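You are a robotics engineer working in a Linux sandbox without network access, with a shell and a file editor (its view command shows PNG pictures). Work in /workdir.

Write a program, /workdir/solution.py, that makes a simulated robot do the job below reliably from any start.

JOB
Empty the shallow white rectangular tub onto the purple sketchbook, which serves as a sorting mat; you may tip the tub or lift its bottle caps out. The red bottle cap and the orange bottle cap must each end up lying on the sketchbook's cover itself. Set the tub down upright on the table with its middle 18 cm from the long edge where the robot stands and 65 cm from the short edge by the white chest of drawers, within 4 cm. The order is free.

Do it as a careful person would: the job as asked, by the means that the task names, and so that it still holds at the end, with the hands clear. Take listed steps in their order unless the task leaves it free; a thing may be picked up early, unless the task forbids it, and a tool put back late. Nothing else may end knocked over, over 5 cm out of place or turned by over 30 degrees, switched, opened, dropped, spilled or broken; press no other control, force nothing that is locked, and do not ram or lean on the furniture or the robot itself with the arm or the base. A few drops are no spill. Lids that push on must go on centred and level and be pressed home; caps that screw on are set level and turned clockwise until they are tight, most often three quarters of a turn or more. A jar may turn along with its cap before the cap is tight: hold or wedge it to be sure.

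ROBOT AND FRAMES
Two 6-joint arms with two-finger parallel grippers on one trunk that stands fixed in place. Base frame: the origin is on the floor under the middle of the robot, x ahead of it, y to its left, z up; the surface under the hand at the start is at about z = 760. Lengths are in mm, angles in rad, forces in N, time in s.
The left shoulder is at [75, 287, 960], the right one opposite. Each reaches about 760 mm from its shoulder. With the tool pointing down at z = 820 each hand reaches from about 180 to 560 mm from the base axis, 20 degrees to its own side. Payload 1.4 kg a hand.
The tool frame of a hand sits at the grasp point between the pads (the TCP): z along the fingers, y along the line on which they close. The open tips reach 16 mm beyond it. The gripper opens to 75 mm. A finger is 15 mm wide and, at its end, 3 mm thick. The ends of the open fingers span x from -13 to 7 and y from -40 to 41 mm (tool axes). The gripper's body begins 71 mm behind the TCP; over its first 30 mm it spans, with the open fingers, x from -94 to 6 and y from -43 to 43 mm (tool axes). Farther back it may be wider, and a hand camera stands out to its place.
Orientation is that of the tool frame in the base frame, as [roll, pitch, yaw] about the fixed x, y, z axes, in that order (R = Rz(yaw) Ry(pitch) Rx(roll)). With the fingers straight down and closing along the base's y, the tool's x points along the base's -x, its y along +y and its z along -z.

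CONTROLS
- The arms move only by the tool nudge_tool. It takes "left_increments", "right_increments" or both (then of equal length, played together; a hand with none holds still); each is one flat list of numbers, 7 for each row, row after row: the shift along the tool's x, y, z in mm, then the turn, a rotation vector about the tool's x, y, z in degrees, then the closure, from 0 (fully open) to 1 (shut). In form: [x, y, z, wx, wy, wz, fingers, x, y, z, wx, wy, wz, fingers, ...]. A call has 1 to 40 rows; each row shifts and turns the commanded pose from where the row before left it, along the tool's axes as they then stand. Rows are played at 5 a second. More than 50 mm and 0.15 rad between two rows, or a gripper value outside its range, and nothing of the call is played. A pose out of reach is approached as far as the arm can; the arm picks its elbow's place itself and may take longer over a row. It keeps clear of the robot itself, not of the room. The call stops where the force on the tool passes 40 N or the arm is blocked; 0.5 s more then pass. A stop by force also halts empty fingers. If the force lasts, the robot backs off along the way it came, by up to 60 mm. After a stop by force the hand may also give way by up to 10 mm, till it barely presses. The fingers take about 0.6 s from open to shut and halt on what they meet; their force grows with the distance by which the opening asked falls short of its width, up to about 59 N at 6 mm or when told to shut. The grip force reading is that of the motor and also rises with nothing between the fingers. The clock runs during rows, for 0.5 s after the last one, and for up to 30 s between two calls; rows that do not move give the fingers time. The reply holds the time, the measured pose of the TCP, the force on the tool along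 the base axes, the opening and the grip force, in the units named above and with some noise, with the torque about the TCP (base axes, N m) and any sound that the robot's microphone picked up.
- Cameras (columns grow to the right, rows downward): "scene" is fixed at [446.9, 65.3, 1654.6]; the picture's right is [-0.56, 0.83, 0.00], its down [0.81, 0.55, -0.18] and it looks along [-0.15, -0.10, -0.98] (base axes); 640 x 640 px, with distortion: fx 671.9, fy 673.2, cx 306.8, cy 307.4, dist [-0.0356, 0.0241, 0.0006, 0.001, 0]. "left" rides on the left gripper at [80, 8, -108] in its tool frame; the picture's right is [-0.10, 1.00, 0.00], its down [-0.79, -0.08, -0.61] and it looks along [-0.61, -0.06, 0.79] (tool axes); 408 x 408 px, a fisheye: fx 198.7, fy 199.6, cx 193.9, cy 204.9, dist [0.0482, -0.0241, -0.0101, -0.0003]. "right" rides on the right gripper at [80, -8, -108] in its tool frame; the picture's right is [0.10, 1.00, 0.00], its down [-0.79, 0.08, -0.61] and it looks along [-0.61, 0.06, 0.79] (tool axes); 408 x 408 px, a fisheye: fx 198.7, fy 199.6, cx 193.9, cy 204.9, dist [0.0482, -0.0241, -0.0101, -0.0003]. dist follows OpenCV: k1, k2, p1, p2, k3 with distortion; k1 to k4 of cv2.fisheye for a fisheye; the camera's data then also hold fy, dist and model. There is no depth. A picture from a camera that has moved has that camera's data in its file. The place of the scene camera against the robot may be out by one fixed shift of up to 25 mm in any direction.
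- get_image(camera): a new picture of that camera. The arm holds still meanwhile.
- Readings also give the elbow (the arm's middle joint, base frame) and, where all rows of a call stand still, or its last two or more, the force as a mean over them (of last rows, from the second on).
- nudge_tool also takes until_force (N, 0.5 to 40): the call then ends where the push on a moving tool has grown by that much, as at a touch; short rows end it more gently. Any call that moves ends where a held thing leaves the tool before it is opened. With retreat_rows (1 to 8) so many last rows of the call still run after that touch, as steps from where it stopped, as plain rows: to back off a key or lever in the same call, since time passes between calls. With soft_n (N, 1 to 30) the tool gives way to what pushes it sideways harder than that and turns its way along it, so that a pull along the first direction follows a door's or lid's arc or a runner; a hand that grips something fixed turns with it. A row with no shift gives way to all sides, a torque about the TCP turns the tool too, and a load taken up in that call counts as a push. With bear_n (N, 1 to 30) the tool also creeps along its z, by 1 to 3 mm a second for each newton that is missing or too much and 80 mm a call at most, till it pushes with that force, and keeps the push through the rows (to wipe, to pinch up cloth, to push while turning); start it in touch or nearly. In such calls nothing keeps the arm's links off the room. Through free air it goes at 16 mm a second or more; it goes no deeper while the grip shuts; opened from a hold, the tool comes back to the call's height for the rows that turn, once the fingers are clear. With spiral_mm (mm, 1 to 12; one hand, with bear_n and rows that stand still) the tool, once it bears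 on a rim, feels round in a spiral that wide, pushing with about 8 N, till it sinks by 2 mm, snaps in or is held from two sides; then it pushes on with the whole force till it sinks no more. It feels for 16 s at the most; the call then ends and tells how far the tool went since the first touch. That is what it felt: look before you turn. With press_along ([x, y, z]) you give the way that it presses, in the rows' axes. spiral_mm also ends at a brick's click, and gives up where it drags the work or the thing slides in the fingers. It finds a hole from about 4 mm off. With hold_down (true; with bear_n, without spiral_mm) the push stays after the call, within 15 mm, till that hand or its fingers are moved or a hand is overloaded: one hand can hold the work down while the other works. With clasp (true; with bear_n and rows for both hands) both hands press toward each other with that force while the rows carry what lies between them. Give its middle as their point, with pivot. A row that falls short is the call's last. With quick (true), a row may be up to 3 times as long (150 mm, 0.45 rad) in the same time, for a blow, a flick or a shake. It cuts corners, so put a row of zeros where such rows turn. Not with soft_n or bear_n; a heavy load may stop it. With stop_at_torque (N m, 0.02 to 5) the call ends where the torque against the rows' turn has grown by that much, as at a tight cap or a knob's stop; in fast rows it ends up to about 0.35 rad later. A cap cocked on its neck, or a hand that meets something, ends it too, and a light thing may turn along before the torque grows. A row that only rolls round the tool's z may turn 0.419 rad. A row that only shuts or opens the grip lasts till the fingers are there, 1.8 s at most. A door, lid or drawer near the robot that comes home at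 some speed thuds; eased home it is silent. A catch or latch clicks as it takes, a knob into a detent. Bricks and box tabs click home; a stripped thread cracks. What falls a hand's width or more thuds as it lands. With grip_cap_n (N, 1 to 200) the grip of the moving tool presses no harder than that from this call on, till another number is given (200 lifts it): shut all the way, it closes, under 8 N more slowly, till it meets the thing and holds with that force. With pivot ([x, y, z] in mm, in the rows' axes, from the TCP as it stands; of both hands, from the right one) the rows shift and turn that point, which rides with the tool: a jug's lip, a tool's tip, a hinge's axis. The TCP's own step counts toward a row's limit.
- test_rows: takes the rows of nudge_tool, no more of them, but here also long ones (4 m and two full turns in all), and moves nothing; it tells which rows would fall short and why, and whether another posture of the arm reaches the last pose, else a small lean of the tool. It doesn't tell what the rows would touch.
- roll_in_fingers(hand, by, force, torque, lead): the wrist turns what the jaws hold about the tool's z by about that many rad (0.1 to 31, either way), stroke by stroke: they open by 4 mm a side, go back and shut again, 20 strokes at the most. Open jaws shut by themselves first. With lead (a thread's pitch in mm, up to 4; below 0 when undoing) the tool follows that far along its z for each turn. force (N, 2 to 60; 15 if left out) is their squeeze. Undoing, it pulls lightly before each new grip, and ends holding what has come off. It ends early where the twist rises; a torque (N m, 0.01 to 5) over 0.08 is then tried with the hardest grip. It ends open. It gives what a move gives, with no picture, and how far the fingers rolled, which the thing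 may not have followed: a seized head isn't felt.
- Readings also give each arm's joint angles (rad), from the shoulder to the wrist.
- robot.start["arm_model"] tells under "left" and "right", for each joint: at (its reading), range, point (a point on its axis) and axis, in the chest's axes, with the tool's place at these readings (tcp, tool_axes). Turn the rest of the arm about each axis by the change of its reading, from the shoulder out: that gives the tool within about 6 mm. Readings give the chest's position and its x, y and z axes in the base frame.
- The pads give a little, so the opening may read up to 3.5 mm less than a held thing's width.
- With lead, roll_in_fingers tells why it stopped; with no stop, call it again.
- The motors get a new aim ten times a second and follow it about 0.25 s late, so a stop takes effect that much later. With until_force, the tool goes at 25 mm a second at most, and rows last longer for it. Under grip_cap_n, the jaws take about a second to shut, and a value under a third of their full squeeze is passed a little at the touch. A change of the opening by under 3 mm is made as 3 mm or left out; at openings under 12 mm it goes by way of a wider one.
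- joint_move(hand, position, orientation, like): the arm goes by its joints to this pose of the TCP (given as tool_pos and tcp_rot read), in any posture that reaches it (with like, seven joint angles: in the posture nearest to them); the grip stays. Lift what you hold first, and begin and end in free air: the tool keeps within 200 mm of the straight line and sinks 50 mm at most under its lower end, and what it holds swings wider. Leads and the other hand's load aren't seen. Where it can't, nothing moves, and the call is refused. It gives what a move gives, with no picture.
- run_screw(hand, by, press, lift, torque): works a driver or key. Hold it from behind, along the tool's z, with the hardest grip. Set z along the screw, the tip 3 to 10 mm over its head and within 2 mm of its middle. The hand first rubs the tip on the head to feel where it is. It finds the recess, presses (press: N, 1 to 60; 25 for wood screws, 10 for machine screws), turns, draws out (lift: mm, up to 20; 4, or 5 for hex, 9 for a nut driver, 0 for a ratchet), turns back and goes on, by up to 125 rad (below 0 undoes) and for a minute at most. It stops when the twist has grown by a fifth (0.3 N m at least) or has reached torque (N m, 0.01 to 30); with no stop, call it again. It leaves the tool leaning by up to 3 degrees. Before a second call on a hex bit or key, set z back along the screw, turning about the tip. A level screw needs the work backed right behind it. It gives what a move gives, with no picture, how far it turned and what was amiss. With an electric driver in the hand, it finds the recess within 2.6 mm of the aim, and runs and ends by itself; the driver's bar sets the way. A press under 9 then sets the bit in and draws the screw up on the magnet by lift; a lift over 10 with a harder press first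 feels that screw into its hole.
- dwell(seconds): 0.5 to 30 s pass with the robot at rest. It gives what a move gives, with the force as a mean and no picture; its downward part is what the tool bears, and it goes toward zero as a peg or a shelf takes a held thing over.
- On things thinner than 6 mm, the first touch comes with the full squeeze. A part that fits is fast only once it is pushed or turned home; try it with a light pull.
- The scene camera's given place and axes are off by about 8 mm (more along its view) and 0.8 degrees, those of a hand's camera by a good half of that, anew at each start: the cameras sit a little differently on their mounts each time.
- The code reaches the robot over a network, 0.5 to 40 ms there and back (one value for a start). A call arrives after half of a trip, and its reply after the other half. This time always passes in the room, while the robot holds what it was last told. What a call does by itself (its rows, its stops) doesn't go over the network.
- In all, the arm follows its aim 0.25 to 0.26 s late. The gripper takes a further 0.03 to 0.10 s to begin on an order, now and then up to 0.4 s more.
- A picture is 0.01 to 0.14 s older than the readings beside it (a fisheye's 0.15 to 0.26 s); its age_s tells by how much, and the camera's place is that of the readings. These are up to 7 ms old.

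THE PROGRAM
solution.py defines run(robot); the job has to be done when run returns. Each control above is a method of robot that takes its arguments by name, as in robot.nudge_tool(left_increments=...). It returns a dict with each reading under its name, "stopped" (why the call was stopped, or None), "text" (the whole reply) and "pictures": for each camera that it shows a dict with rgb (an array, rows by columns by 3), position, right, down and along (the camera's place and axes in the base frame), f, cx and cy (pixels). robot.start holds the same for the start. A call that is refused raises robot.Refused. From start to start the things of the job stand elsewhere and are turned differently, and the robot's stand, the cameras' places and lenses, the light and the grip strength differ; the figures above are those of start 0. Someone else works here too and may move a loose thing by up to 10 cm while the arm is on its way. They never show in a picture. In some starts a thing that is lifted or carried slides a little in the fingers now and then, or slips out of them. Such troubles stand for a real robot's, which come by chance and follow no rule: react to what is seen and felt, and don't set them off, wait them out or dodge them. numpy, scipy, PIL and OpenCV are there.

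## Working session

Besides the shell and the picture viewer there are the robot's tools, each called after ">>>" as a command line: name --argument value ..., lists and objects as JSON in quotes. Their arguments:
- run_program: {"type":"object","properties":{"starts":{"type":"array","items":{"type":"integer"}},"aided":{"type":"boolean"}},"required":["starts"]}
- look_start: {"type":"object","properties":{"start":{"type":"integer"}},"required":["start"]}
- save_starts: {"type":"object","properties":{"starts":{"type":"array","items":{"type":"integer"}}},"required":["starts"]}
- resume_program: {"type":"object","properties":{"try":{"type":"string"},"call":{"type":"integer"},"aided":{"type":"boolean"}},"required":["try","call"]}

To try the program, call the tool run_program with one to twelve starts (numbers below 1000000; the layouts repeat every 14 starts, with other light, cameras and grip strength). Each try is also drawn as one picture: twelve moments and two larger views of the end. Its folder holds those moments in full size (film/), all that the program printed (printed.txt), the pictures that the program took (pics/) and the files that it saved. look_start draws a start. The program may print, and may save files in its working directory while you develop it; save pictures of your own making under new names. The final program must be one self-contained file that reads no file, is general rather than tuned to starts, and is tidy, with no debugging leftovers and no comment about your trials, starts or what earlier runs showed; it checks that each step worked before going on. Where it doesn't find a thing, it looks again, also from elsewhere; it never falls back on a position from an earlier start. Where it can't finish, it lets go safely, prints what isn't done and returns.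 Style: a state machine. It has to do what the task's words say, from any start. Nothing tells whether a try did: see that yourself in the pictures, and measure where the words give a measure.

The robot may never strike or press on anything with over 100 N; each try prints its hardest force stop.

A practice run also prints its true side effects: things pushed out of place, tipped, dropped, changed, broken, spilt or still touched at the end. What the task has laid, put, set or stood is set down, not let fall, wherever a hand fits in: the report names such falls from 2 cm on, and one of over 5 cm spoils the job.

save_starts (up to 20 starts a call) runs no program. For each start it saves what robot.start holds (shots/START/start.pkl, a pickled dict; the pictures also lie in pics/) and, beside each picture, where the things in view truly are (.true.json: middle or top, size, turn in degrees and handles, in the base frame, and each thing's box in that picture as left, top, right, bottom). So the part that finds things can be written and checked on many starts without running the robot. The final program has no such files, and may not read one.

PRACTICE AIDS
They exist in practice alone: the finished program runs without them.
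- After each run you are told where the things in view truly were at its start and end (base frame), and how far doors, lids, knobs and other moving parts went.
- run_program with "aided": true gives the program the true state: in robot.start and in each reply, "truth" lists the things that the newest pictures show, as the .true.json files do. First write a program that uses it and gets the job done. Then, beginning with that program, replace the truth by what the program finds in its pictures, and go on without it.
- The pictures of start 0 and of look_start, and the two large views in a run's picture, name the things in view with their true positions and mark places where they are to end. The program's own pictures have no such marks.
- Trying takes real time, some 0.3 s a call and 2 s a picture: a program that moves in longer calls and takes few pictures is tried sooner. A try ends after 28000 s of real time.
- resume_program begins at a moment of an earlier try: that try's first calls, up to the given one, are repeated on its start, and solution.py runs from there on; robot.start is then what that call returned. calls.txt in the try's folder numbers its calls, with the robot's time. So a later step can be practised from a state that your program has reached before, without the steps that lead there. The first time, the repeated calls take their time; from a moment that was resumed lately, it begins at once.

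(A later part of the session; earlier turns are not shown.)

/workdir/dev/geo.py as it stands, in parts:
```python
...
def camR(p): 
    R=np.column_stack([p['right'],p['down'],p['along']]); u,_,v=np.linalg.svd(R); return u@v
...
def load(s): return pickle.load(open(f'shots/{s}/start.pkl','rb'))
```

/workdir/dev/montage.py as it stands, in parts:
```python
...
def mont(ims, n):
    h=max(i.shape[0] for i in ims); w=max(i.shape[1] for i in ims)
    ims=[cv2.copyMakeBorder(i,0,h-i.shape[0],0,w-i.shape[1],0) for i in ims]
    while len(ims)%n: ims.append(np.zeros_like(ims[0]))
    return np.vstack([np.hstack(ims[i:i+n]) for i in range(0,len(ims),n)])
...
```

View /workdir/dev/m0.png

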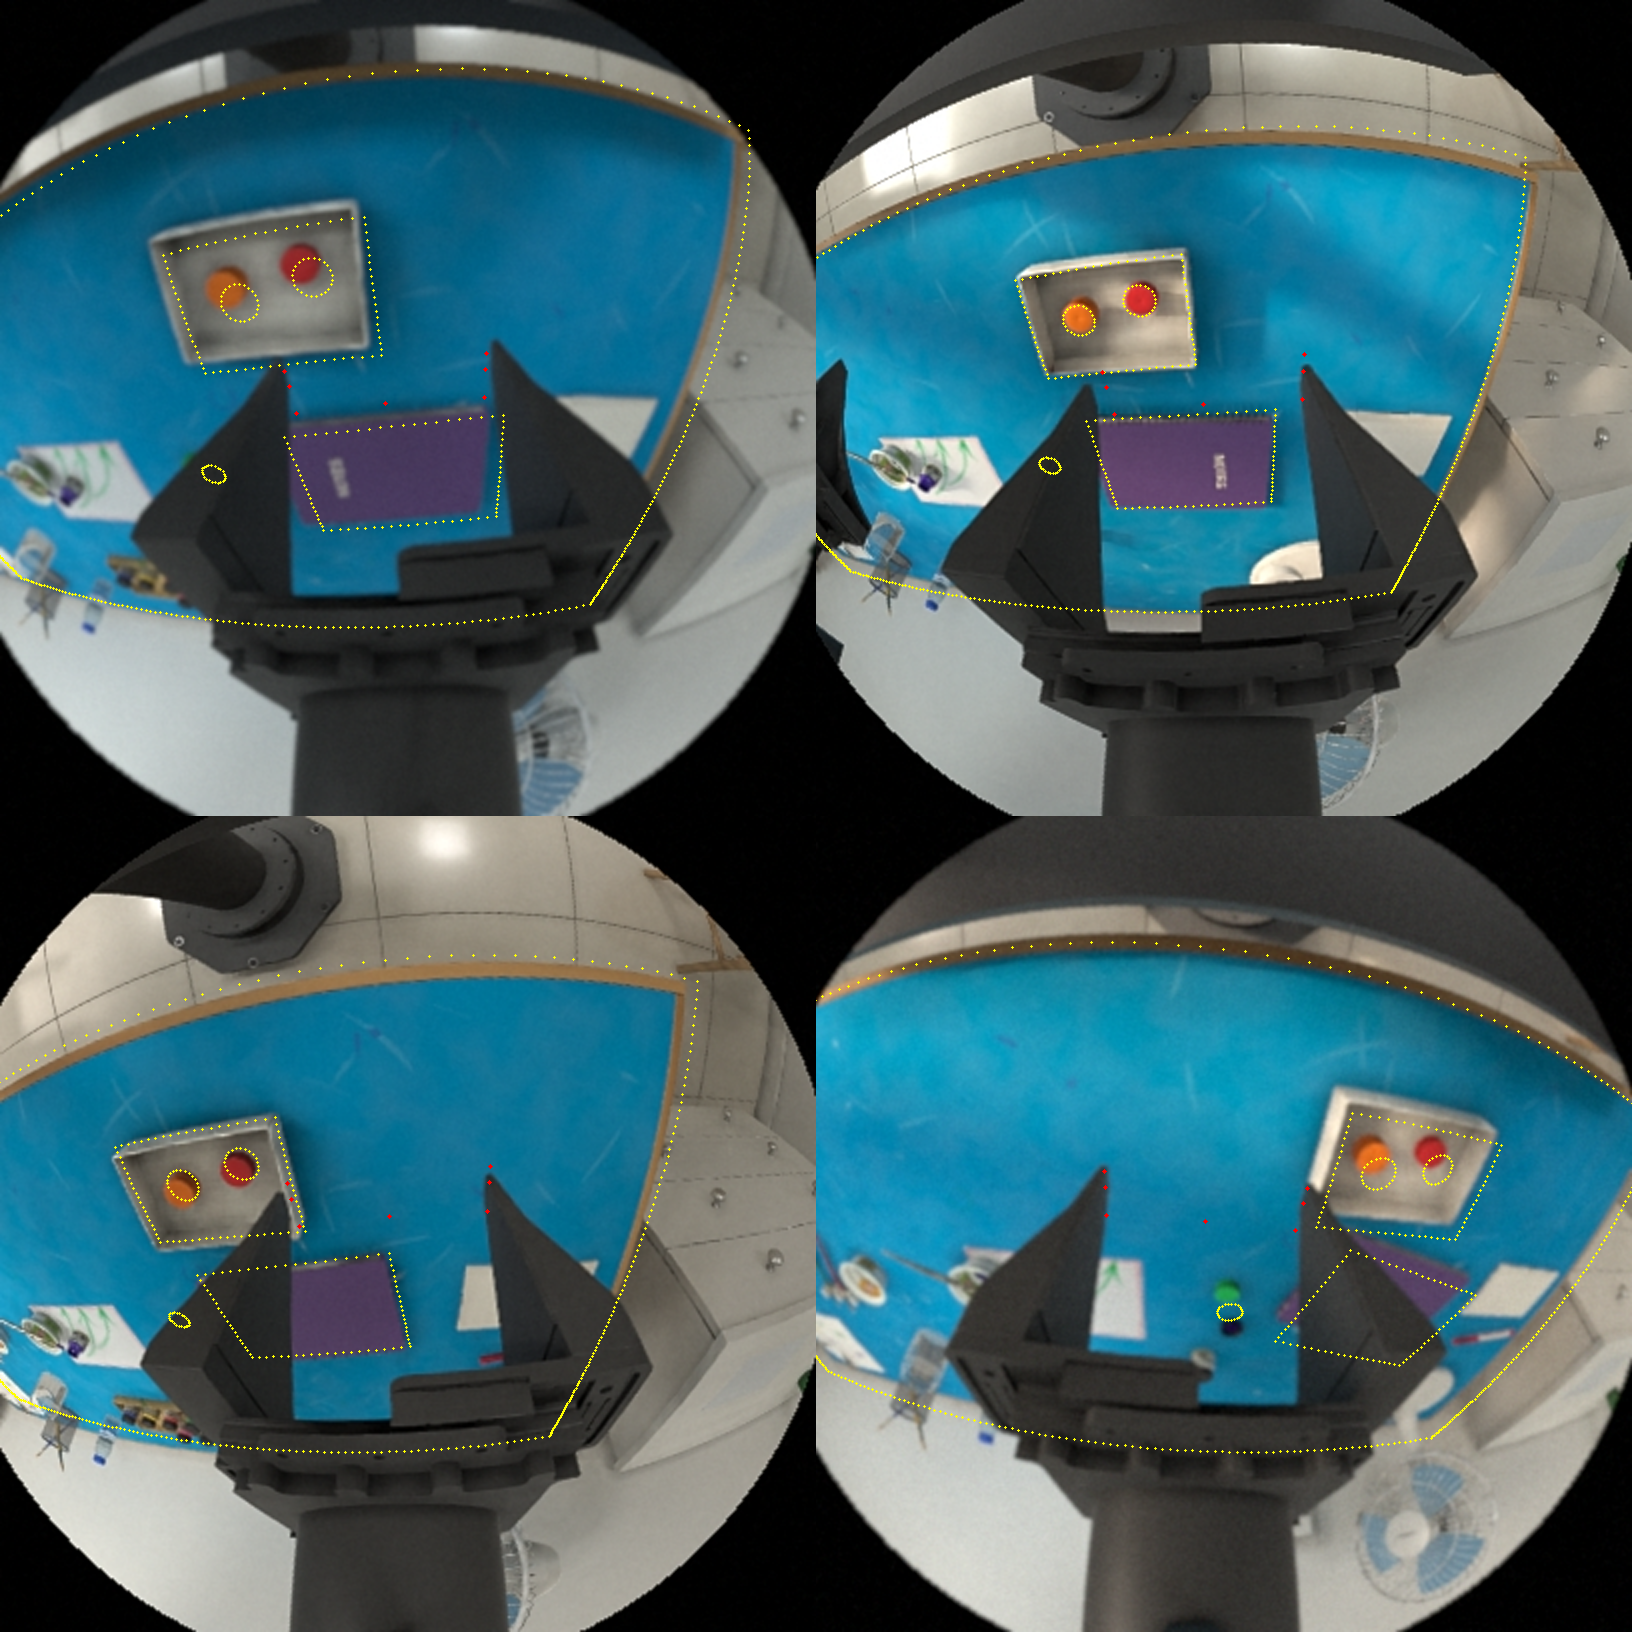

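```bash
cd /workdir; cat > dev/kin.py <<'E'
import sys; sys.path.insert(0,'dev')
from geo import *
class Kin:
    def __init__(s,d,side):
        m=d['arm_model'][side]; k=[i for i in range(7) if any(m['axis'][i])]
        C=np.array(d['chest axes']).T; o=np.array(d['chest position'])
        s.k=k; s.at=np.array(m['at'])[k]; s.rng=np.array(m['range'])[k]
        s.pt=np.array(m['point'])[k]@C.T+o; s.ax=np.array(m['axis'])[k]@C.T; s.ax/=np.linalg.norm(s.ax,axis=1)[:,None]
        s.tcp=C@m['tcp']+o; s.R=C@np.array(m['tool_axes']).T
    def fk(s,q):
        R=np.eye(3); t=np.zeros(3); A=[];P=[]
        for i in range(6):
            A.append(R@s.ax[i]); P.append(R@s.pt[i]+t)
            Ri=cv2.Rodrigues(s.ax[i]*(q[i]-s.at[i]))[0]
            t=t+R@(s.pt[i]-Ri@s.pt[i]); R=R@Ri
        return R@s.tcp+t,R@s.R,np.array(A),np.array(P)
    def ik(s,p,R,q=None):
        q=s.at.copy() if q is None else q.copy()
        for it in range(60):
            x,Q,A,P=s.fk(q); e=np.r_[p-x,200*cv2.Rodrigues(R@Q.T)[0].ravel()]
            if np.linalg.norm(e)<.3: return q
            J=np.vstack([np.cross(A,x-P).T,200*A.T]); dq=np.linalg.solve(J.T@J+100*np.eye(6),J.T@e)
            q=np.clip(q+dq*min(1,.4/np.abs(dq).max()),s.rng[:,0],s.rng[:,1])
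        return None
def tool(yaw,lean):
    return Rot.from_euler('z',yaw,degrees=True).as_matrix()@Rot.from_euler('y',-lean,degrees=True).as_matrix()@np.diag([-1.,1,-1])
if __name__=='__main__':
    d=load(0); K=Kin(d,'left')
    print(tool(0,20))
    for yaw,lean in((0,0),(0,15),(0,25),(-20,25),(-90,0)):
        print('yaw',yaw,'lean',lean,'elbow angle')
        for y in range(400,-201,-100):
            print('%5d'%y,' '.join(('%4.2f'%q[2] if (q:=K.ik(np.array([x,y,785.]),tool(yaw,lean))) is not None else '  - ') for x in range(200,701,50)))
E
python3 dev/kin.py
cat > solution.py <<'E'
import numpy as np, pickle, time
from scipy.spatial.transform import Rotation as Rot
def tool(yaw,lean):
    return Rot.from_euler('z',yaw,degrees=True).as_matrix()@Rot.from_euler('y',-lean,degrees=True).as_matrix()@np.diag([-1.,1,-1])
LOG=[]
class Arm:
    def __init__(s,robot,side):
        s.r=robot; s.side=side; s.upd(robot.start); s.p=s.pos.copy(); s.R=s.rot.copy(); s.c=0
    def upd(s,r):
        s.last=r; s.pos=np.array(r[s.side+'_tool_pos']); s.rot=Rot.from_euler('xyz',r[s.side+'_tcp_rot']).as_matrix()
    def go(s,p,R=None,c=None,step=25,hold=0,**kw):
        p=np.array(p,float); R=s.R if R is None else R; c=s.c if c is None else c
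        w=Rot.from_matrix(s.R.T@R).as_rotvec()
        n=int(max(1,np.ceil(np.linalg.norm(p-s.p)/step),np.ceil(np.linalg.norm(w)/.1)))
        rows=[]; Q=s.R
        for i in range(n):
            rows+=list(Q.T@(p-s.p)/n)+list(np.degrees(w)/n)+[c]; Q=Q@Rot.from_rotvec(w/n).as_matrix()
        rows+=[0,0,0,0,0,0,c]*hold
        r=s.r.nudge_tool(**{s.side+'_increments':[float(v) for v in rows]},**kw); s.upd(r); s.p,s.R,s.c=p,R,c
        print(s.side,'t',r['time_s'],'cmd',p.round(1),'err',(s.pos-p).round(1),np.degrees(Rot.from_matrix(s.rot@R.T).as_rotvec()).round(1),'F',r[s.side+'_contact_force'],'op',r[s.side+'_opening'],r[s.side+'_gripper_force'],r['stopped'],list(r['pictures']))
        return r
def snap(robot,cam,tag):
    r=robot.get_image(camera=cam); LOG.append((tag,cam,r)); return r
def run(robot):
    L=Arm(robot,'left'); R=Arm(robot,'right')
    tr={t['name']+str(t['size'][0] if t['name']=='bottle cap' else ''):t for t in robot.start['truth'] if 'size' in t}
    print(tr.keys())
    r=R.go([300,-350,950],tool(0,0)); print(r['text']); print(r.keys())
    r=snap(robot,'right','r0'); print(r['text']); print(r.keys())
    L.go([300,350,950],tool(0,0)); snap(robot,'scene','clear'); snap(robot,'left','l0')
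    for i in range(3): L.go(L.p)
    L.go([330,450,830]); snap(robot,'left','edge')
    L.go([380,250,830]); snap(robot,'left','mid')
    for d in ([2,0,0],[2,0,0],[2,0,0],[-2,0,0],[-2,0,0],[-2,0,0],[0,2,0],[0,2,0],[0,2,0],[0,-2,0],[0,-2,0],[0,-2,0],[0,0,2],[0,0,2],[0,0,2],[0,0,-2],[0,0,-2],[0,0,-2]):
        L.go(L.p+d)
    for c in (.33,.6,1,0):
        L.go(L.p,c=c); snap(robot,'left','c%.2f'%c)
    L.go([380,250,795],c=.33)
    for i in range(12):
        L.go(L.p+[0,0,-3],hold=2)
    snap(robot,'left','touch')
    L.go([380,250,800]);
    r=L.go([380,250,760],step=4,until_force=4); print(r['text'])
    L.p=L.pos.copy()
    L.go(L.p); L.go(L.p+[0,0,50])
    cap=np.array(tr['bottle cap30.0']['centre'])
    L.go([cap[0],cap[1],850],tool(0,15)); snap(robot,'left','over'); snap(robot,'scene','over')
    L.go([cap[0],cap[1],815]); snap(robot,'left','over2')
    R.go([380,-130,860],tool(90,0)); snap(robot,'right','side')
    pickle.dump(LOG,open('log.pkl','wb'))
E
```

```text
[[-0.93969262  0.          0.34202014]
 [ 0.          1.          0.        ]
 [-0.34202014  0.         -0.93969262]]
yaw 0 lean 0 elbow angle
  400 2.59 2.40 2.20 1.97 1.72 1.41 1.01   -    -    -    - 
  300 2.69 2.49 2.27 2.04 1.79 1.49 1.11   -    -    -    - 
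  200 2.59 2.40 2.20 1.97 1.72 1.41 1.01   -    -    -    - 
  100 2.33 2.17 1.98 1.76 1.50 1.16 0.61   -    -    -    - 
    0 1.95 1.81 1.62 1.39 1.08 0.51   -    -    -    -    - 
 -100 1.45 1.28 1.05 0.66   -    -    -    -    -    -    - 
 -200   -    -    -    -    -    -    -    -    -    -    - 
yaw 0 lean 15 elbow angle
  400 2.78 2.63 2.45 2.25 2.03 1.79 1.50 1.13 0.43   -    - 
  300 2.91 2.73 2.54 2.33 2.10 1.86 1.57 1.22 0.67   -    - 
  200 2.78 2.63 2.45 2.25 2.03 1.79 1.50 1.13 0.43   -    - 
  100 2.49 2.36 2.21 2.03 1.82 1.57 1.26 0.81   -    -    - 
    0 2.09 1.99 1.85 1.67 1.45 1.17 0.73   -    -    -    - 
 -100 1.59 1.48 1.33 1.12 0.79   -    -    -    -    -    - 
 -200 0.76 0.50   -    -    -    -    -    -    -    -    - 
yaw 0 lean 25 elbow angle
  400 2.91 2.78 2.61 2.43 2.23 2.00 1.75 1.46 1.07   -    - 
  300   -  2.90 2.71 2.52 2.30 2.07 1.82 1.53 1.16 0.51   - 
  200 2.91 2.78 2.61 2.43 2.23 2.00 1.75 1.45 1.07   -    - 
  100 2.57 2.48 2.35 2.19 2.01 1.79 1.54 1.21 0.72   -    - 
    0 2.16 2.09 1.98 1.84 1.65 1.43 1.13 0.65   -    -    - 
 -100 1.66 1.59 1.48 1.32 1.10 0.75   -    -    -    -    - 
 -200 0.89 0.76 0.46   -    -    -    -    -    -    -    - 
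yaw -20 lean 25 elbow angle
  400 2.84 2.72 2.56 2.38 2.18 1.95 1.70 1.40 1.00   -    - 
  300 3.04 2.88 2.70 2.50 2.29 2.06 1.80 1.50 1.13 0.37   - 
  200 2.95 2.81 2.64 2.45 2.24 2.01 1.76 1.46 1.07   -    - 
  100 2.65 2.54 2.40 2.24 2.05 1.83 1.57 1.25 0.78   -    - 
    0 2.25 2.17 2.05 1.91 1.72 1.50 1.21 0.78   -    -    - 
 -100 1.78 1.70 1.59 1.43 1.22 0.92   -    -    -    -    - 
 -200 1.11 1.00 0.82 0.41   -    -    -    -    -    -    - 
yaw -90 lean 0 elbow angle
  400 2.81 2.63 2.44 2.22 1.99 1.73 1.42 1.02   -    -    - 
  300 2.83 2.64 2.45 2.23 2.00 1.74 1.43 1.03   -    -    - 
  200 2.62 2.47 2.29 2.09 1.87 1.60 1.28 0.82   -    -    - 
  100 2.29 2.16 2.00 1.81 1.59 1.31 0.91   -    -    -    - 
    0 1.85 1.74 1.58 1.38 1.11 0.68   -    -    -    -    - 
 -100 1.26 1.12 0.89 0.42   -    -    -    -    -    -    - 
 -200   -    -    -    -    -    -    -    -    -    -    - 
```

>>> run_program --starts '[0]' --aided true

```text
start 0: the program ran to its end; ended at 57 s after 63 calls; force stops 0; side effects: none; picture: runs/002_start0/film.png
truly, at the start (base frame, mm): bottle cap middle [370.0, 60.0, 768.0], turned -90.0 degrees; sketchbook middle [581.0, 72.0, 766.0], turned 171.0 degrees; bottle cap middle [380.0, 0.0, 770.0], turned -90.0 degrees; cap tub middle [380.0, 30.0, 775.0], turned -90.0 degrees; craft table top [630.0, -300.0, 760.0], turned -90.0 degrees; bottle cap middle [570.0, -100.0, 766.0], turned -90.0 degrees; violet paint jar middle [605.0, -317.0, 779.0], turned -98.0 degrees; grass painting middle [611.0, -301.0, 760.0], its own corners [[537.0, -197.0, 760.0], [540.0, -408.0, 760.0], [688.0, -405.0, 760.0], [687.0, -195.0, 760.0]], 100% lying open; paint jar lid middle [640.0, -85.0, 765.0],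 turned -70.0 degrees; wide flat paintbrush middle [563.0, -421.0, 794.0], turned 66.0 degrees; mixing cup middle [583.0, -387.0, 775.0], turned -90.0 degrees; paint jar lid middle [715.0, -115.0, 794.0], turned -80.0 degrees; white paint jar middle [715.0, -115.0, 779.0], turned -80.0 degrees
truly, at the end (base frame, mm): bottle cap middle [370.0, 60.0, 768.0], turned -90.0 degrees; sketchbook middle [581.0, 72.0, 766.0], turned 171.0 degrees; bottle cap middle [380.0, 0.0, 770.0], turned -90.0 degrees; cap tub middle [380.0, 30.0, 775.0], turned -90.0 degrees; craft table top [630.0, -300.0, 760.0], turned -90.0 degrees; bottle cap middle [570.0, -100.0, 766.0], turned -90.0 degrees; paint jar lid middle [640.0, -85.0, 765.0], turned -70.0 degrees; violet paint jar middle [605.0, -317.0, 779.0], turned -98.0 degrees; grass painting middle [611.0, -301.0, 760.0], its own corners [[537.0, -197.0, 760.0], [540.0, -408.0, 760.0], [688.0, -405.0, 760.0], [687.0, -195.0, 760.0]], 100% lying open; mixing cup middle [583.0, -387.0, 775.0], turned -90.0 degrees; wide flat paintbrush middle [563.0, -421.0, 794.0], turned 66.0 degrees; postcard-size canvas board middle [565.0, 325.0, 762.0], turned -95.0 degrees; paint jar lid middle [715.0, -115.0, 794.0], turned -80.0 degrees; white paint jar middle [715.0, -115.0, 779.0], turned -80.0 degrees; pen cap middle [675.0, 293.0, 766.0], turned 5.0 degrees; sketch pen middle [670.0, 346.0, 765.0], turned 5.0 degrees
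truly, parts that move: desk fan speed dial turns from 0 (shut) to 120 (open) degrees: 0 at the start, 0 to 0 on the way, 0 at the end
.8 cmd [380. 250. 774.] err [3.2 0.8 5.3] [-0.2 -0.5 -0. ] F [0.3, -0.3, 1.9] op 50.0 0.1 None []
left t 39.9 cmd [380. 250. 771.] err [3.2 1.  5.3] [-0.2 -0.6 -0. ] F [0.1, 0.4, 2.9] op 50.0 0.0 None []
left t 41.0 cmd [380. 250. 768.] err [3.2 0.5 8.2] [-0.2 -0.6 -0.1] F [-0.3, -0.4, 3.4] op 50.0 0.1 None []
left t 42.2 cmd [380. 250. 765.] err [ 3.2  0.7 11.1] [-0.1 -0.6 -0.1] F [-1.5, 0.7, 5.2] op 50.0 0.1 None []
left t 43.4 cmd [380. 250. 762.] err [ 3.2  0.9 14. ] [-0.1 -0.6 -0.1] F [-2.9, 0.4, 8.4] op 50.0 0.0 None []
left t 44.5 cmd [380. 250. 759.] err [ 3.1  0.6 16.9] [-0.1 -0.6 -0.1] F [-2.1, 1.3, 10.4] op 50.0 0.0 None []
left t 45.5 cmd [380. 250. 800.] err [-4.3  1.6 -7.1] [ 0.1  1.1 -0.1] F [0.0, 1.0, -3.1] op 50.0 0.1 None []
left t 47.8 cmd [380. 250. 760.] err [ 1.   1.3 17.2] [ 0.  -0.  -0.1] F [-1.7, 0.6, 0.6] op 50.0 0.0 stopped in row 9 (left hand): the force on the tool changed by as much as was asked; the commanded pose now lies on the row's line, as far along as the tool got []
time_s: 47.8
left_tool_pos: [381.0, 251.3, 777.2]
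left_tcp_rot: [3.141, 0.0, 3.14]
left_contact_force: [-1.7, 0.6, 0.6]
left_moment: [0.01, 0.01, -0.02]
left_opening: 50.0
left_gripper_force: 0.0
left_joint angles: [0.133, 0.614, 0.0, 1.876, 0.653, 1.571, 0.131]
left_elbow: [230.0, 277.1, 1176.2]
right_tool_pos: [299.0, -348.8, 948.9]
right_tcp_rot: [3.14, -0.01, 3.138]
right_contact_force: [0.0, 0.0, -0.3]
right_moment: [-0.01, 0.06, -0.01]
right_opening: 75.0
right_gripper_force: 0.0
right_joint angles: [-0.173, 0.077, 0.0, 1.873, 1.204, 1.571, -0.168]
right_elbow: [99.9, -307.1, 1223.1]
left joints allow a turn about the tool's z of: [2.269, -1.92]
chest position: [-0.0, -0.0, 960.1]
chest axes: [[1.0, 0.0, 0.0], [0.0, 1.0, 0.0], [0.0, 0.0, 1.0]]
stopped in row 9 (left hand): the force on the tool changed by as much as was asked; the commanded pose now lies on the row's line, as far along as the tool got
left t 48.6 cmd [381.  251.3 777.2] err [ 0.  -0.4  0. ] [ 0.  -0.  -0.1] F [0.2, 0.3, 0.4] op 50.0 0.1 None []
left t 49.5 cmd [381.  251.3 827.2] err [-2.7  0.1 -4.7] [ 0.   0.6 -0.1] F [0.8, 0.4, -2.3] op 50.0 0.0 None []
left t 51.6 cmd [370.  60. 850.] err [ 0.2 -2.5  2.4] [-0.5  0.1 -0.1] F [2.0, -1.2, 0.9] op 50.0 0.2 None []
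left t 52.7 cmd [370.  60. 815.] err [-0.1 -3.1  5.1] [-0.6 -0.1 -0.1] F [0.7, 0.9, 1.2] op 50.0 0.1 None []
right t 56.5 cmd [ 380. -130.  860.] err [-3.6 -1.8  1.2] [ 0.3  0.7 -0.7] F [-6.7, -4.6, -0.2] op 75.0 0.0 None []
```

```bash
cd /workdir; ls runs/002_start0 runs/002_start0/pics | head -70 | tr '\n' ' '; grep -v -E '^(left_|right_|chest|time_s)' runs/002_start0/printed.txt | cut -c1-200 | head -48
```

```text
runs/002_start0: calls.txt film film.png log.pkl pics printed.txt solution.py  runs/002_start0/pics: 000_left.json 000_left.png 000_right.json 000_right.png 000_scene.json 000_scene.png 002_right.json 002_right.png 005_scene.json 005_scene.png 006_left.json 006_left.png 011_left.json 011_left.png 014_left.json 014_left.png 036_left.json 036_left.png 038_left.json 038_left.png 041_left.json 041_left.png 043_left.json 043_left.png 059_left.json 059_left.png 067_left.json 067_left.png 068_scene.json 068_scene.png 070_left.json 070_left.png 072_right.json 072_right.png dict_keys(['bottle cap30.0', 'sketchbook', 'bottle cap31.0', 'cap tub', 'craft table', 'bottle cap28.0', 'violet paint jar', 'paint jar lid', 'wide flat paintbrush', 'mixing cup', 'white paint jar'])
right t 2.2 cmd [ 300. -350.  950.] err [ 0.   1.1 -0.9] [ 0.1  0.6 -0.3] F [3.0, 0.7, 0.6] op 75.0 0.0 None []
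right joints allow a turn about the tool's z of: [2.269, -1.92]
dict_keys(['stopped', 'text', 'time_s', 'left_tool_pos', 'left_tcp_rot', 'left_contact_force', 'left_moment', 'left_opening', 'left_gripper_force', 'left_joint angles', 'left_elbow', 'right_tool_pos',
taken
dict_keys(['stopped', 'text', 'taken', 'truth', 'pictures'])
left t 5.2 cmd [300. 350. 950.] err [-1.4  0.7  1.2] [0.5 0.  0.2] F [0.8, -1.1, 2.2] op 75.0 0.1 None []
left t 6.0 cmd [300. 350. 950.] err [-1.4  0.6  1.2] [0.5 0.1 0.3] F [0.3, -1.6, 0.7] op 75.0 0.0 None []
left t 6.8 cmd [300. 350. 950.] err [-1.4  0.7  1.2] [0.5 0.1 0.3] F [-0.4, -1.5, -0.2] op 75.0 0.0 None []
left t 7.5 cmd [300. 350. 950.] err [-1.5  0.7  1.1] [0.5 0.1 0.3] F [-1.5, -1.1, 0.1] op 75.0 0.0 None []
left t 9.5 cmd [330. 450. 830.] err [-4.  -0.8  1.5] [0.3 0.7 0.2] F [-5.2, -4.2, 0.2] op 75.0 0.1 None []
left t 11.8 cmd [380. 250. 830.] err [-0.3  1.8  1.2] [-0.1 -0.4 -0.1] F [-6.1, 2.6, 0.2] op 75.0 0.0 None []
left t 12.7 cmd [382. 250. 830.] err [-0.2  1.8  1.8] [-0.2 -0.4 -0.1] F [-3.7, 1.3, 0.4] op 75.0 0.0 None []
left t 13.4 cmd [384. 250. 830.] err [-0.1  1.6  1.2] [-0.1 -0.4 -0.1] F [-4.3, 0.3, 0.3] op 75.0 0.1 None []
left t 14.2 cmd [386. 250. 830.] err [-0.1  1.8  1.7] [-0.1 -0.3 -0. ] F [-5.9, 1.1, 0.2] op 75.0 0.2 None []
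left t 14.9 cmd [384. 250. 830.] err [2.  1.7 1.7] [-0.1 -0.4 -0.1] F [1.0, 0.2, 0.7] op 75.0 0.1 None []
left t 15.6 cmd [382. 250. 830.] err [2.1 1.7 0.8] [-0.1 -0.1 -0.1] F [2.8, 0.0, 0.1] op 75.0 0.0 None []
left t 16.4 cmd [380. 250. 830.] err [ 1.   1.8 -0.6] [-0.1  0.3 -0.1] F [5.0, -0.4, -1.5] op 75.0 0.1 None []
left t 17.1 cmd [380. 252. 830.] err [ 0.1  1.3 -1. ] [0.  0.5 0.1] F [6.7, -0.9, -1.2] op 75.0 0.1 None []
left t 17.9 cmd [380. 254. 830.] err [ 0.1 -0.5 -1.1] [0.  0.5 0.1] F [3.5, -1.4, -0.7] op 75.0 0.1 None []
left t 18.6 cmd [380. 256. 830.] err [ 0.3 -0.9 -1.2] [0.  0.5 0.2] F [3.1, -0.9, 0.3] op 75.0 0.1 None []
left t 19.4 cmd [380. 254. 830.] err [ 0.   0.8 -1.3] [0.  0.5 0.2] F [3.3, 0.1, 0.2] op 75.0 0.0 None []
left t 20.1 cmd [380. 252. 830.] err [-0.1  1.3 -1.4] [ 0.   0.5 -0. ] F [3.5, -0.6, 0.4] op 75.0 0.0 None []
left t 20.9 cmd [380. 250. 830.] err [-0.1  2.4 -1.3] [ 0.   0.5 -0. ] F [3.0, 0.2, -1.0] op 75.0 0.0 None []
left t 21.6 cmd [380. 250. 832.] err [-0.2  2.1 -3.1] [ 0.   0.5 -0. ] F [2.6, 0.3, -1.0] op 75.0 0.2 None []
left t 22.4 cmd [380. 250. 834.] err [-0.2  1.8 -3.3] [-0.1  0.3 -0. ] F [3.9, -0.4, -1.9] op 75.0 0.0 None []
left t 23.1 cmd [380. 250. 836.] err [-1.4  2.  -3.6] [-0.   0.5 -0. ] F [1.7, 0.1, -1.6] op 75.0 0.2 None []
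left t 23.9 cmd [380. 250. 834.] err [-1.2  1.9 -1.7] [-0.   0.5 -0. ] F [1.7, -0.2, -0.8] op 75.0 0.1 None []
left t 24.6 cmd [380. 250. 832.] err [-0.8  1.6  0. ] [-0.1  0.3  0. ] F [0.9, 0.4, 1.2] op 75.0 0.1 None []
left t 25.4 cmd [380. 250. 830.] err [0.9 1.5 1.6] [-0.1 -0.   0. ] F [0.1, 0.8, 0.2] op 75.0 0.0 None []
left t 26.3 cmd [380. 250. 830.] err [1.  1.5 1.6] [-0.1  0.  -0.1] F [1.4, 1.0, 1.1] op 50.0 0.0 None []
left t 27.3 cmd [380. 250. 830.] err [1.  1.5 1.5] [-0.1  0.  -0.1] F [0.8, 1.0, 0.7] op 30.0 0.0 None []
left t 28.5 cmd [380. 250. 830.] err [1.  1.4 1.5] [-0.1  0.  -0.1] F [-0.5, 0.9, 0.5] op 0.0 45.6 None []
left t 29.7 cmd [380. 250. 830.] err [0.9 1.4 1.5] [-0.1  0.  -0.1] F [1.0, 1.2, 1.0] op 75.0 0.1 None []
left t 30.7 cmd [380. 250. 795.] err [2.5 1.5 3.8] [-0.2 -0.5 -0. ] F [1.2, -0.9, 1.5] op 50.0 0.0 None []
left t 31.9 cmd [380. 250. 792.] err [2.8 1.4 4.3] [-0.2 -0.5 -0. ] F [0.4, -0.7, 1.3] op 50.0 0.1 None []
left t 33.0 cmd [380. 250. 789.] err [2.5 1.3 4.6] [-0.2 -0.5 -0. ] F [-0.2, -0.2, 1.6] op 50.0 0.0 None []
left t 34.2 cmd [380. 250. 786.] err [2.1 1.5 4.2] [-0.2 -0.4 -0. ] F [-1.4, 0.2, 1.1] op 50.0 0.1 None []
left t 35.3 cmd [380. 250. 783.] err [3.4 1.5 4.3] [-0.2 -0.6 -0. ] F [1.0, -0.1, 1.4] op 50.0 0.0 None []
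left t 36.5 cmd [380. 250. 780.] err [3.6 0.9 4.9] [-0.2 -0.7 -0. ] F [0.7, 0.4, 2.8] op 50.0 0.1 None []
left t 37.6 cmd [380. 250. 777.] err [2.9 1.  4.5] [-0.2 -0.5 -0. ] F [-0.7, 0.2, 2.1] op 50.0 0.0 None []
left t 38.8 cmd [380. 250. 774.] err [3.2 0.8 5.3] [-0.2 -0.5 -0. ] F [0.3, -0.3, 1.9] op 50.0 0.1 None []
left t 39.9 cmd [380. 250. 771.] err [3.2 1.  5.3] [-0.2 -0.6 -0. ] F [0.1, 0.4, 2.9] op 50.0 0.0 None []
left t 41.0 cmd [380. 250. 768.] err [3.2 0.5 8.2] [-0.2 -0.6 -0.1] F [-0.3, -0.4, 3.4] op 50.0 0.1 None []
left t 42.2 cmd [380. 250. 765.] err [ 3.2  0.7 11.1] [-0.1 -0.6 -0.1] F [-1.5, 0.7, 5.2] op 50.0 0.1 None []
left t 43.4 cmd [380. 250. 762.] err [ 3.2  0.9 14. ] [-0.1 -0.6 -0.1] F [-2.9, 0.4, 8.4] op 50.0 0.0 None []
left t 44.5 cmd [380. 250. 759.] err [ 3.1  0.6 16.9] [-0.1 -0.6 -0.1] F [-2.1, 1.3, 10.4] op 50.0 0.0 None []
left t 45.5 cmd [380. 250. 800.] err [-4.3  1.6 -7.1] [ 0.1  1.1 -0.1] F [0.0, 1.0, -3.1] op 50.0 0.1 None []
```

View /workdir/runs/002_start0/film.png

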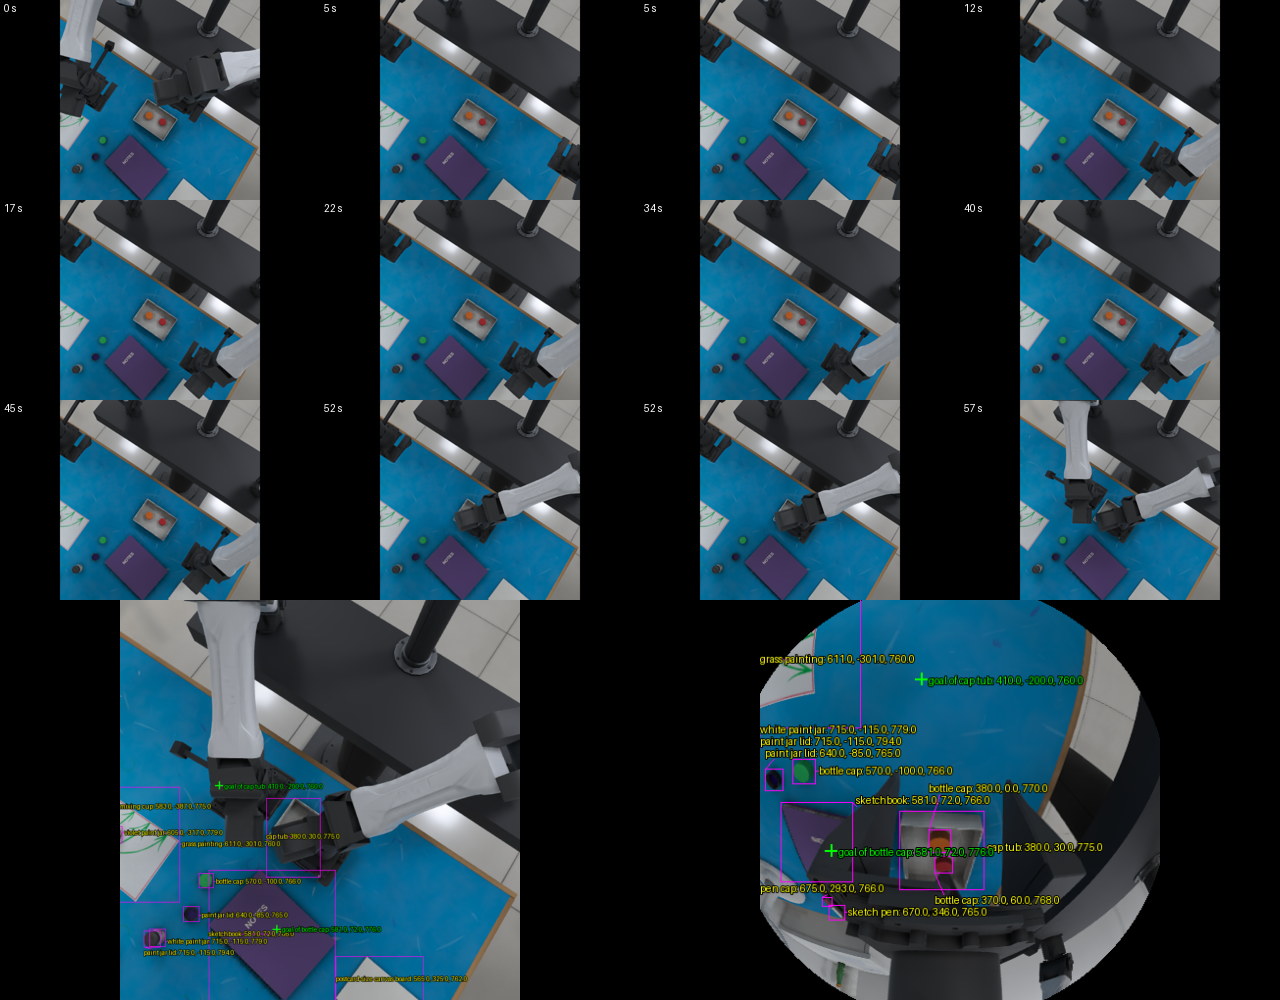

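```bash
cd /workdir; cat > dev/v1.py <<'E'
import sys; sys.path.insert(0,'dev')
from geo import *; from montage import mont
L=pickle.load(open('runs/002_start0/log.pkl','rb'))
ims=[]
for tag,cam,r in L:
    if tag in('edge','c0.33','c1.00','touch','over','over2') and cam!='scene':
        im=r['pictures'][cam]['rgb'][40:330,60:350,::-1]
        im=cv2.resize(im,None,fx=2,fy=2,interpolation=cv2.INTER_CUBIC); cv2.putText(im,tag,(5,25),0,.8,(0,255,255),2); ims.append(im)
cv2.imwrite('dev/m0.png',mont(ims,3))
print(L[0][2]['taken'],L[0][2]['truth'][:1])
E
python3 dev/v1.py
```

```text
 [{'name': 'bottle cap', 'centre': [370.0, 60.0, 768.0], 'size': [30.0, 30.0, 12.0], 'yaw': -90.0, 'tilt': 0, 'foot_top_z': [762.0, 774.0]}]
```

View /workdir/dev/m0.png

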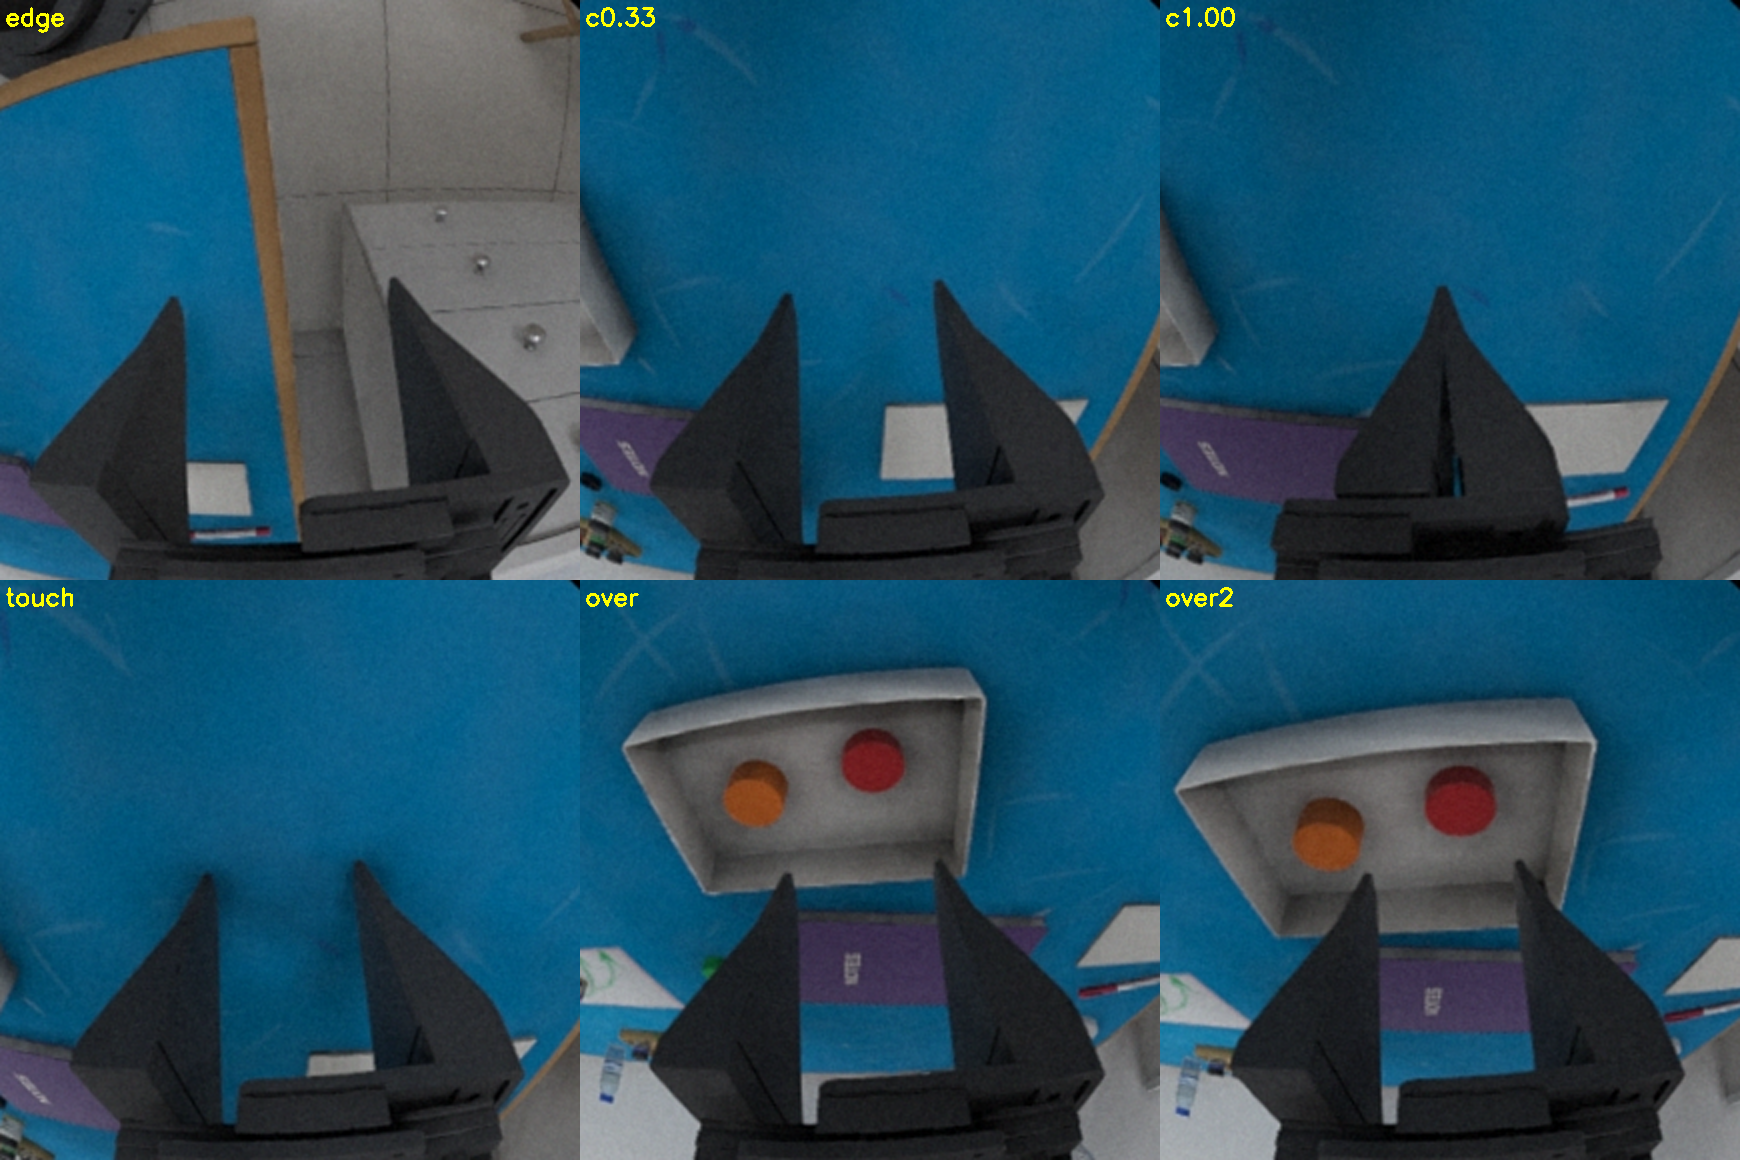

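>>> save_starts --starts '[20,21,22,23,24,25,26,27,28,29,30,31,32,33,34,35,36,37,38,39]'

```text
shots/20: start.pkl, pics/000_scene.true.json, pics/000_right.true.json, pics/000_left.true.json
shots/21: start.pkl, pics/000_scene.true.json, pics/000_right.true.json, pics/000_left.true.json
shots/22: start.pkl, pics/000_scene.true.json, pics/000_right.true.json, pics/000_left.true.json
shots/23: start.pkl, pics/000_scene.true.json, pics/000_right.true.json, pics/000_left.true.json
shots/24: start.pkl, pics/000_scene.true.json, pics/000_right.true.json, pics/000_left.true.json
shots/25: start.pkl, pics/000_scene.true.json, pics/000_right.true.json, pics/000_left.true.json
shots/26: start.pkl, pics/000_scene.true.json, pics/000_right.true.json, pics/000_left.true.json
shots/27: start.pkl, pics/000_scene.true.json, pics/000_right.true.json, pics/000_left.true.json
shots/28: start.pkl, pics/000_scene.true.json, pics/000_right.true.json, pics/000_left.true.json
shots/29: start.pkl, pics/000_scene.true.json, pics/000_right.true.json, pics/000_left.true.json
shots/30: start.pkl, pics/000_scene.true.json, pics/000_right.true.json, pics/000_left.true.json
shots/31: start.pkl, pics/000_scene.true.json, pics/000_right.true.json, pics/000_left.true.json
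shots/32: start.pkl, pics/000_scene.true.json, pics/000_right.true.json, pics/000_left.true.json
shots/33: start.pkl, pics/000_scene.true.json, pics/000_right.true.json, pics/000_left.true.json
shots/34: start.pkl, pics/000_scene.true.json, pics/000_right.true.json, pics/000_left.true.json
shots/35: start.pkl, pics/000_scene.true.json, pics/000_right.true.json, pics/000_left.true.json
shots/36: start.pkl, pics/000_scene.true.json, pics/000_right.true.json, pics/000_left.true.json
shots/37: start.pkl, pics/000_scene.true.json, pics/000_right.true.json, pics/000_left.true.json
shots/38: start.pkl, pics/000_scene.true.json, pics/000_right.true.json, pics/000_left.true.json
shots/39: start.pkl, pics/000_scene.true.json, pics/000_right.true.json, pics/000_left.true.json
```

>>> save_starts --starts '[40,41,42,43,44,45,46,47,48,49,50,51,52,53,54,55,56,57,58,59]'

```text
shots/40: start.pkl, pics/000_scene.true.json, pics/000_right.true.json, pics/000_left.true.json
shots/41: start.pkl, pics/000_scene.true.json, pics/000_right.true.json, pics/000_left.true.json
shots/42: start.pkl, pics/000_scene.true.json, pics/000_right.true.json, pics/000_left.true.json
shots/43: start.pkl, pics/000_scene.true.json, pics/000_right.true.json, pics/000_left.true.json
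shots/44: start.pkl, pics/000_scene.true.json, pics/000_right.true.json, pics/000_left.true.json
shots/45: start.pkl, pics/000_scene.true.json, pics/000_right.true.json, pics/000_left.true.json
shots/46: start.pkl, pics/000_scene.true.json, pics/000_right.true.json, pics/000_left.true.json
shots/47: start.pkl, pics/000_scene.true.json, pics/000_right.true.json, pics/000_left.true.json
shots/48: start.pkl, pics/000_scene.true.json, pics/000_right.true.json, pics/000_left.true.json
shots/49: start.pkl, pics/000_scene.true.json, pics/000_right.true.json, pics/000_left.true.json
shots/50: start.pkl, pics/000_scene.true.json, pics/000_right.true.json, pics/000_left.true.json
shots/51: start.pkl, pics/000_scene.true.json, pics/000_right.true.json, pics/000_left.true.json
shots/52: start.pkl, pics/000_scene.true.json, pics/000_right.true.json, pics/000_left.true.json
shots/53: start.pkl, pics/000_scene.true.json, pics/000_right.true.json, pics/000_left.true.json
shots/54: start.pkl, pics/000_scene.true.json, pics/000_right.true.json, pics/000_left.true.json
shots/55: start.pkl, pics/000_scene.true.json, pics/000_right.true.json, pics/000_left.true.json
shots/56: start.pkl, pics/000_scene.true.json, pics/000_right.true.json, pics/000_left.true.json
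shots/57: start.pkl, pics/000_scene.true.json, pics/000_right.true.json, pics/000_left.true.json
shots/58: start.pkl, pics/000_scene.true.json, pics/000_right.true.json, pics/000_left.true.json
shots/59: start.pkl, pics/000_scene.true.json, pics/000_right.true.json, pics/000_left.true.json
```

```bash
cd /workdir; cat > dev/v2.py <<'E'
import sys,json; sys.path.insert(0,'dev')
from geo import *; from montage import mont
ims=[]
for s in range(12,60):
    im=load(s)['pictures']['scene']['rgb'][:,:,::-1]
    im=cv2.resize(im,(240,240),interpolation=cv2.INTER_AREA); cv2.putText(im,str(s),(3,18),0,.6,(0,255,255),2); ims.append(im)
cv2.imwrite('dev/m0.png',mont(ims,8))
off=[]
for s in range(60):
    p=load(s)['pictures']['scene']
    e=[]
    for t in json.load(open(f'shots/{s}/pics/000_scene.true.json'))['things']:
        if t['name']=='bottle cap' and 'box' in t:
            b=t['box']; u=np.array([b[0]+b[2],b[1]+b[3]])/2
            r=cv2.undistortPoints(u.reshape(1,1,2),np.array([[p['f'],0,p['cx']],[0,p['fy'],p['cy']],[0,0,1]]),p['dist']).ravel()
            d=camR(p)@np.r_[r,1]; P=p['position']+d*(t['centre'][2]-p['position'][2])/d[2]; e.append(P[:2]-t['centre'][:2])
    off.append(np.mean(e,0))
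off=np.array(off); print(off.mean(0),off.std(0),np.abs(off).max(0))
L=pickle.load(open('runs/002_start0/log.pkl','rb'))
E
python3 dev/v2.py
```

```text
[-0.70152279  0.06118831] [9.5690115  9.46228275] [20.90272012 22.54523935]
```

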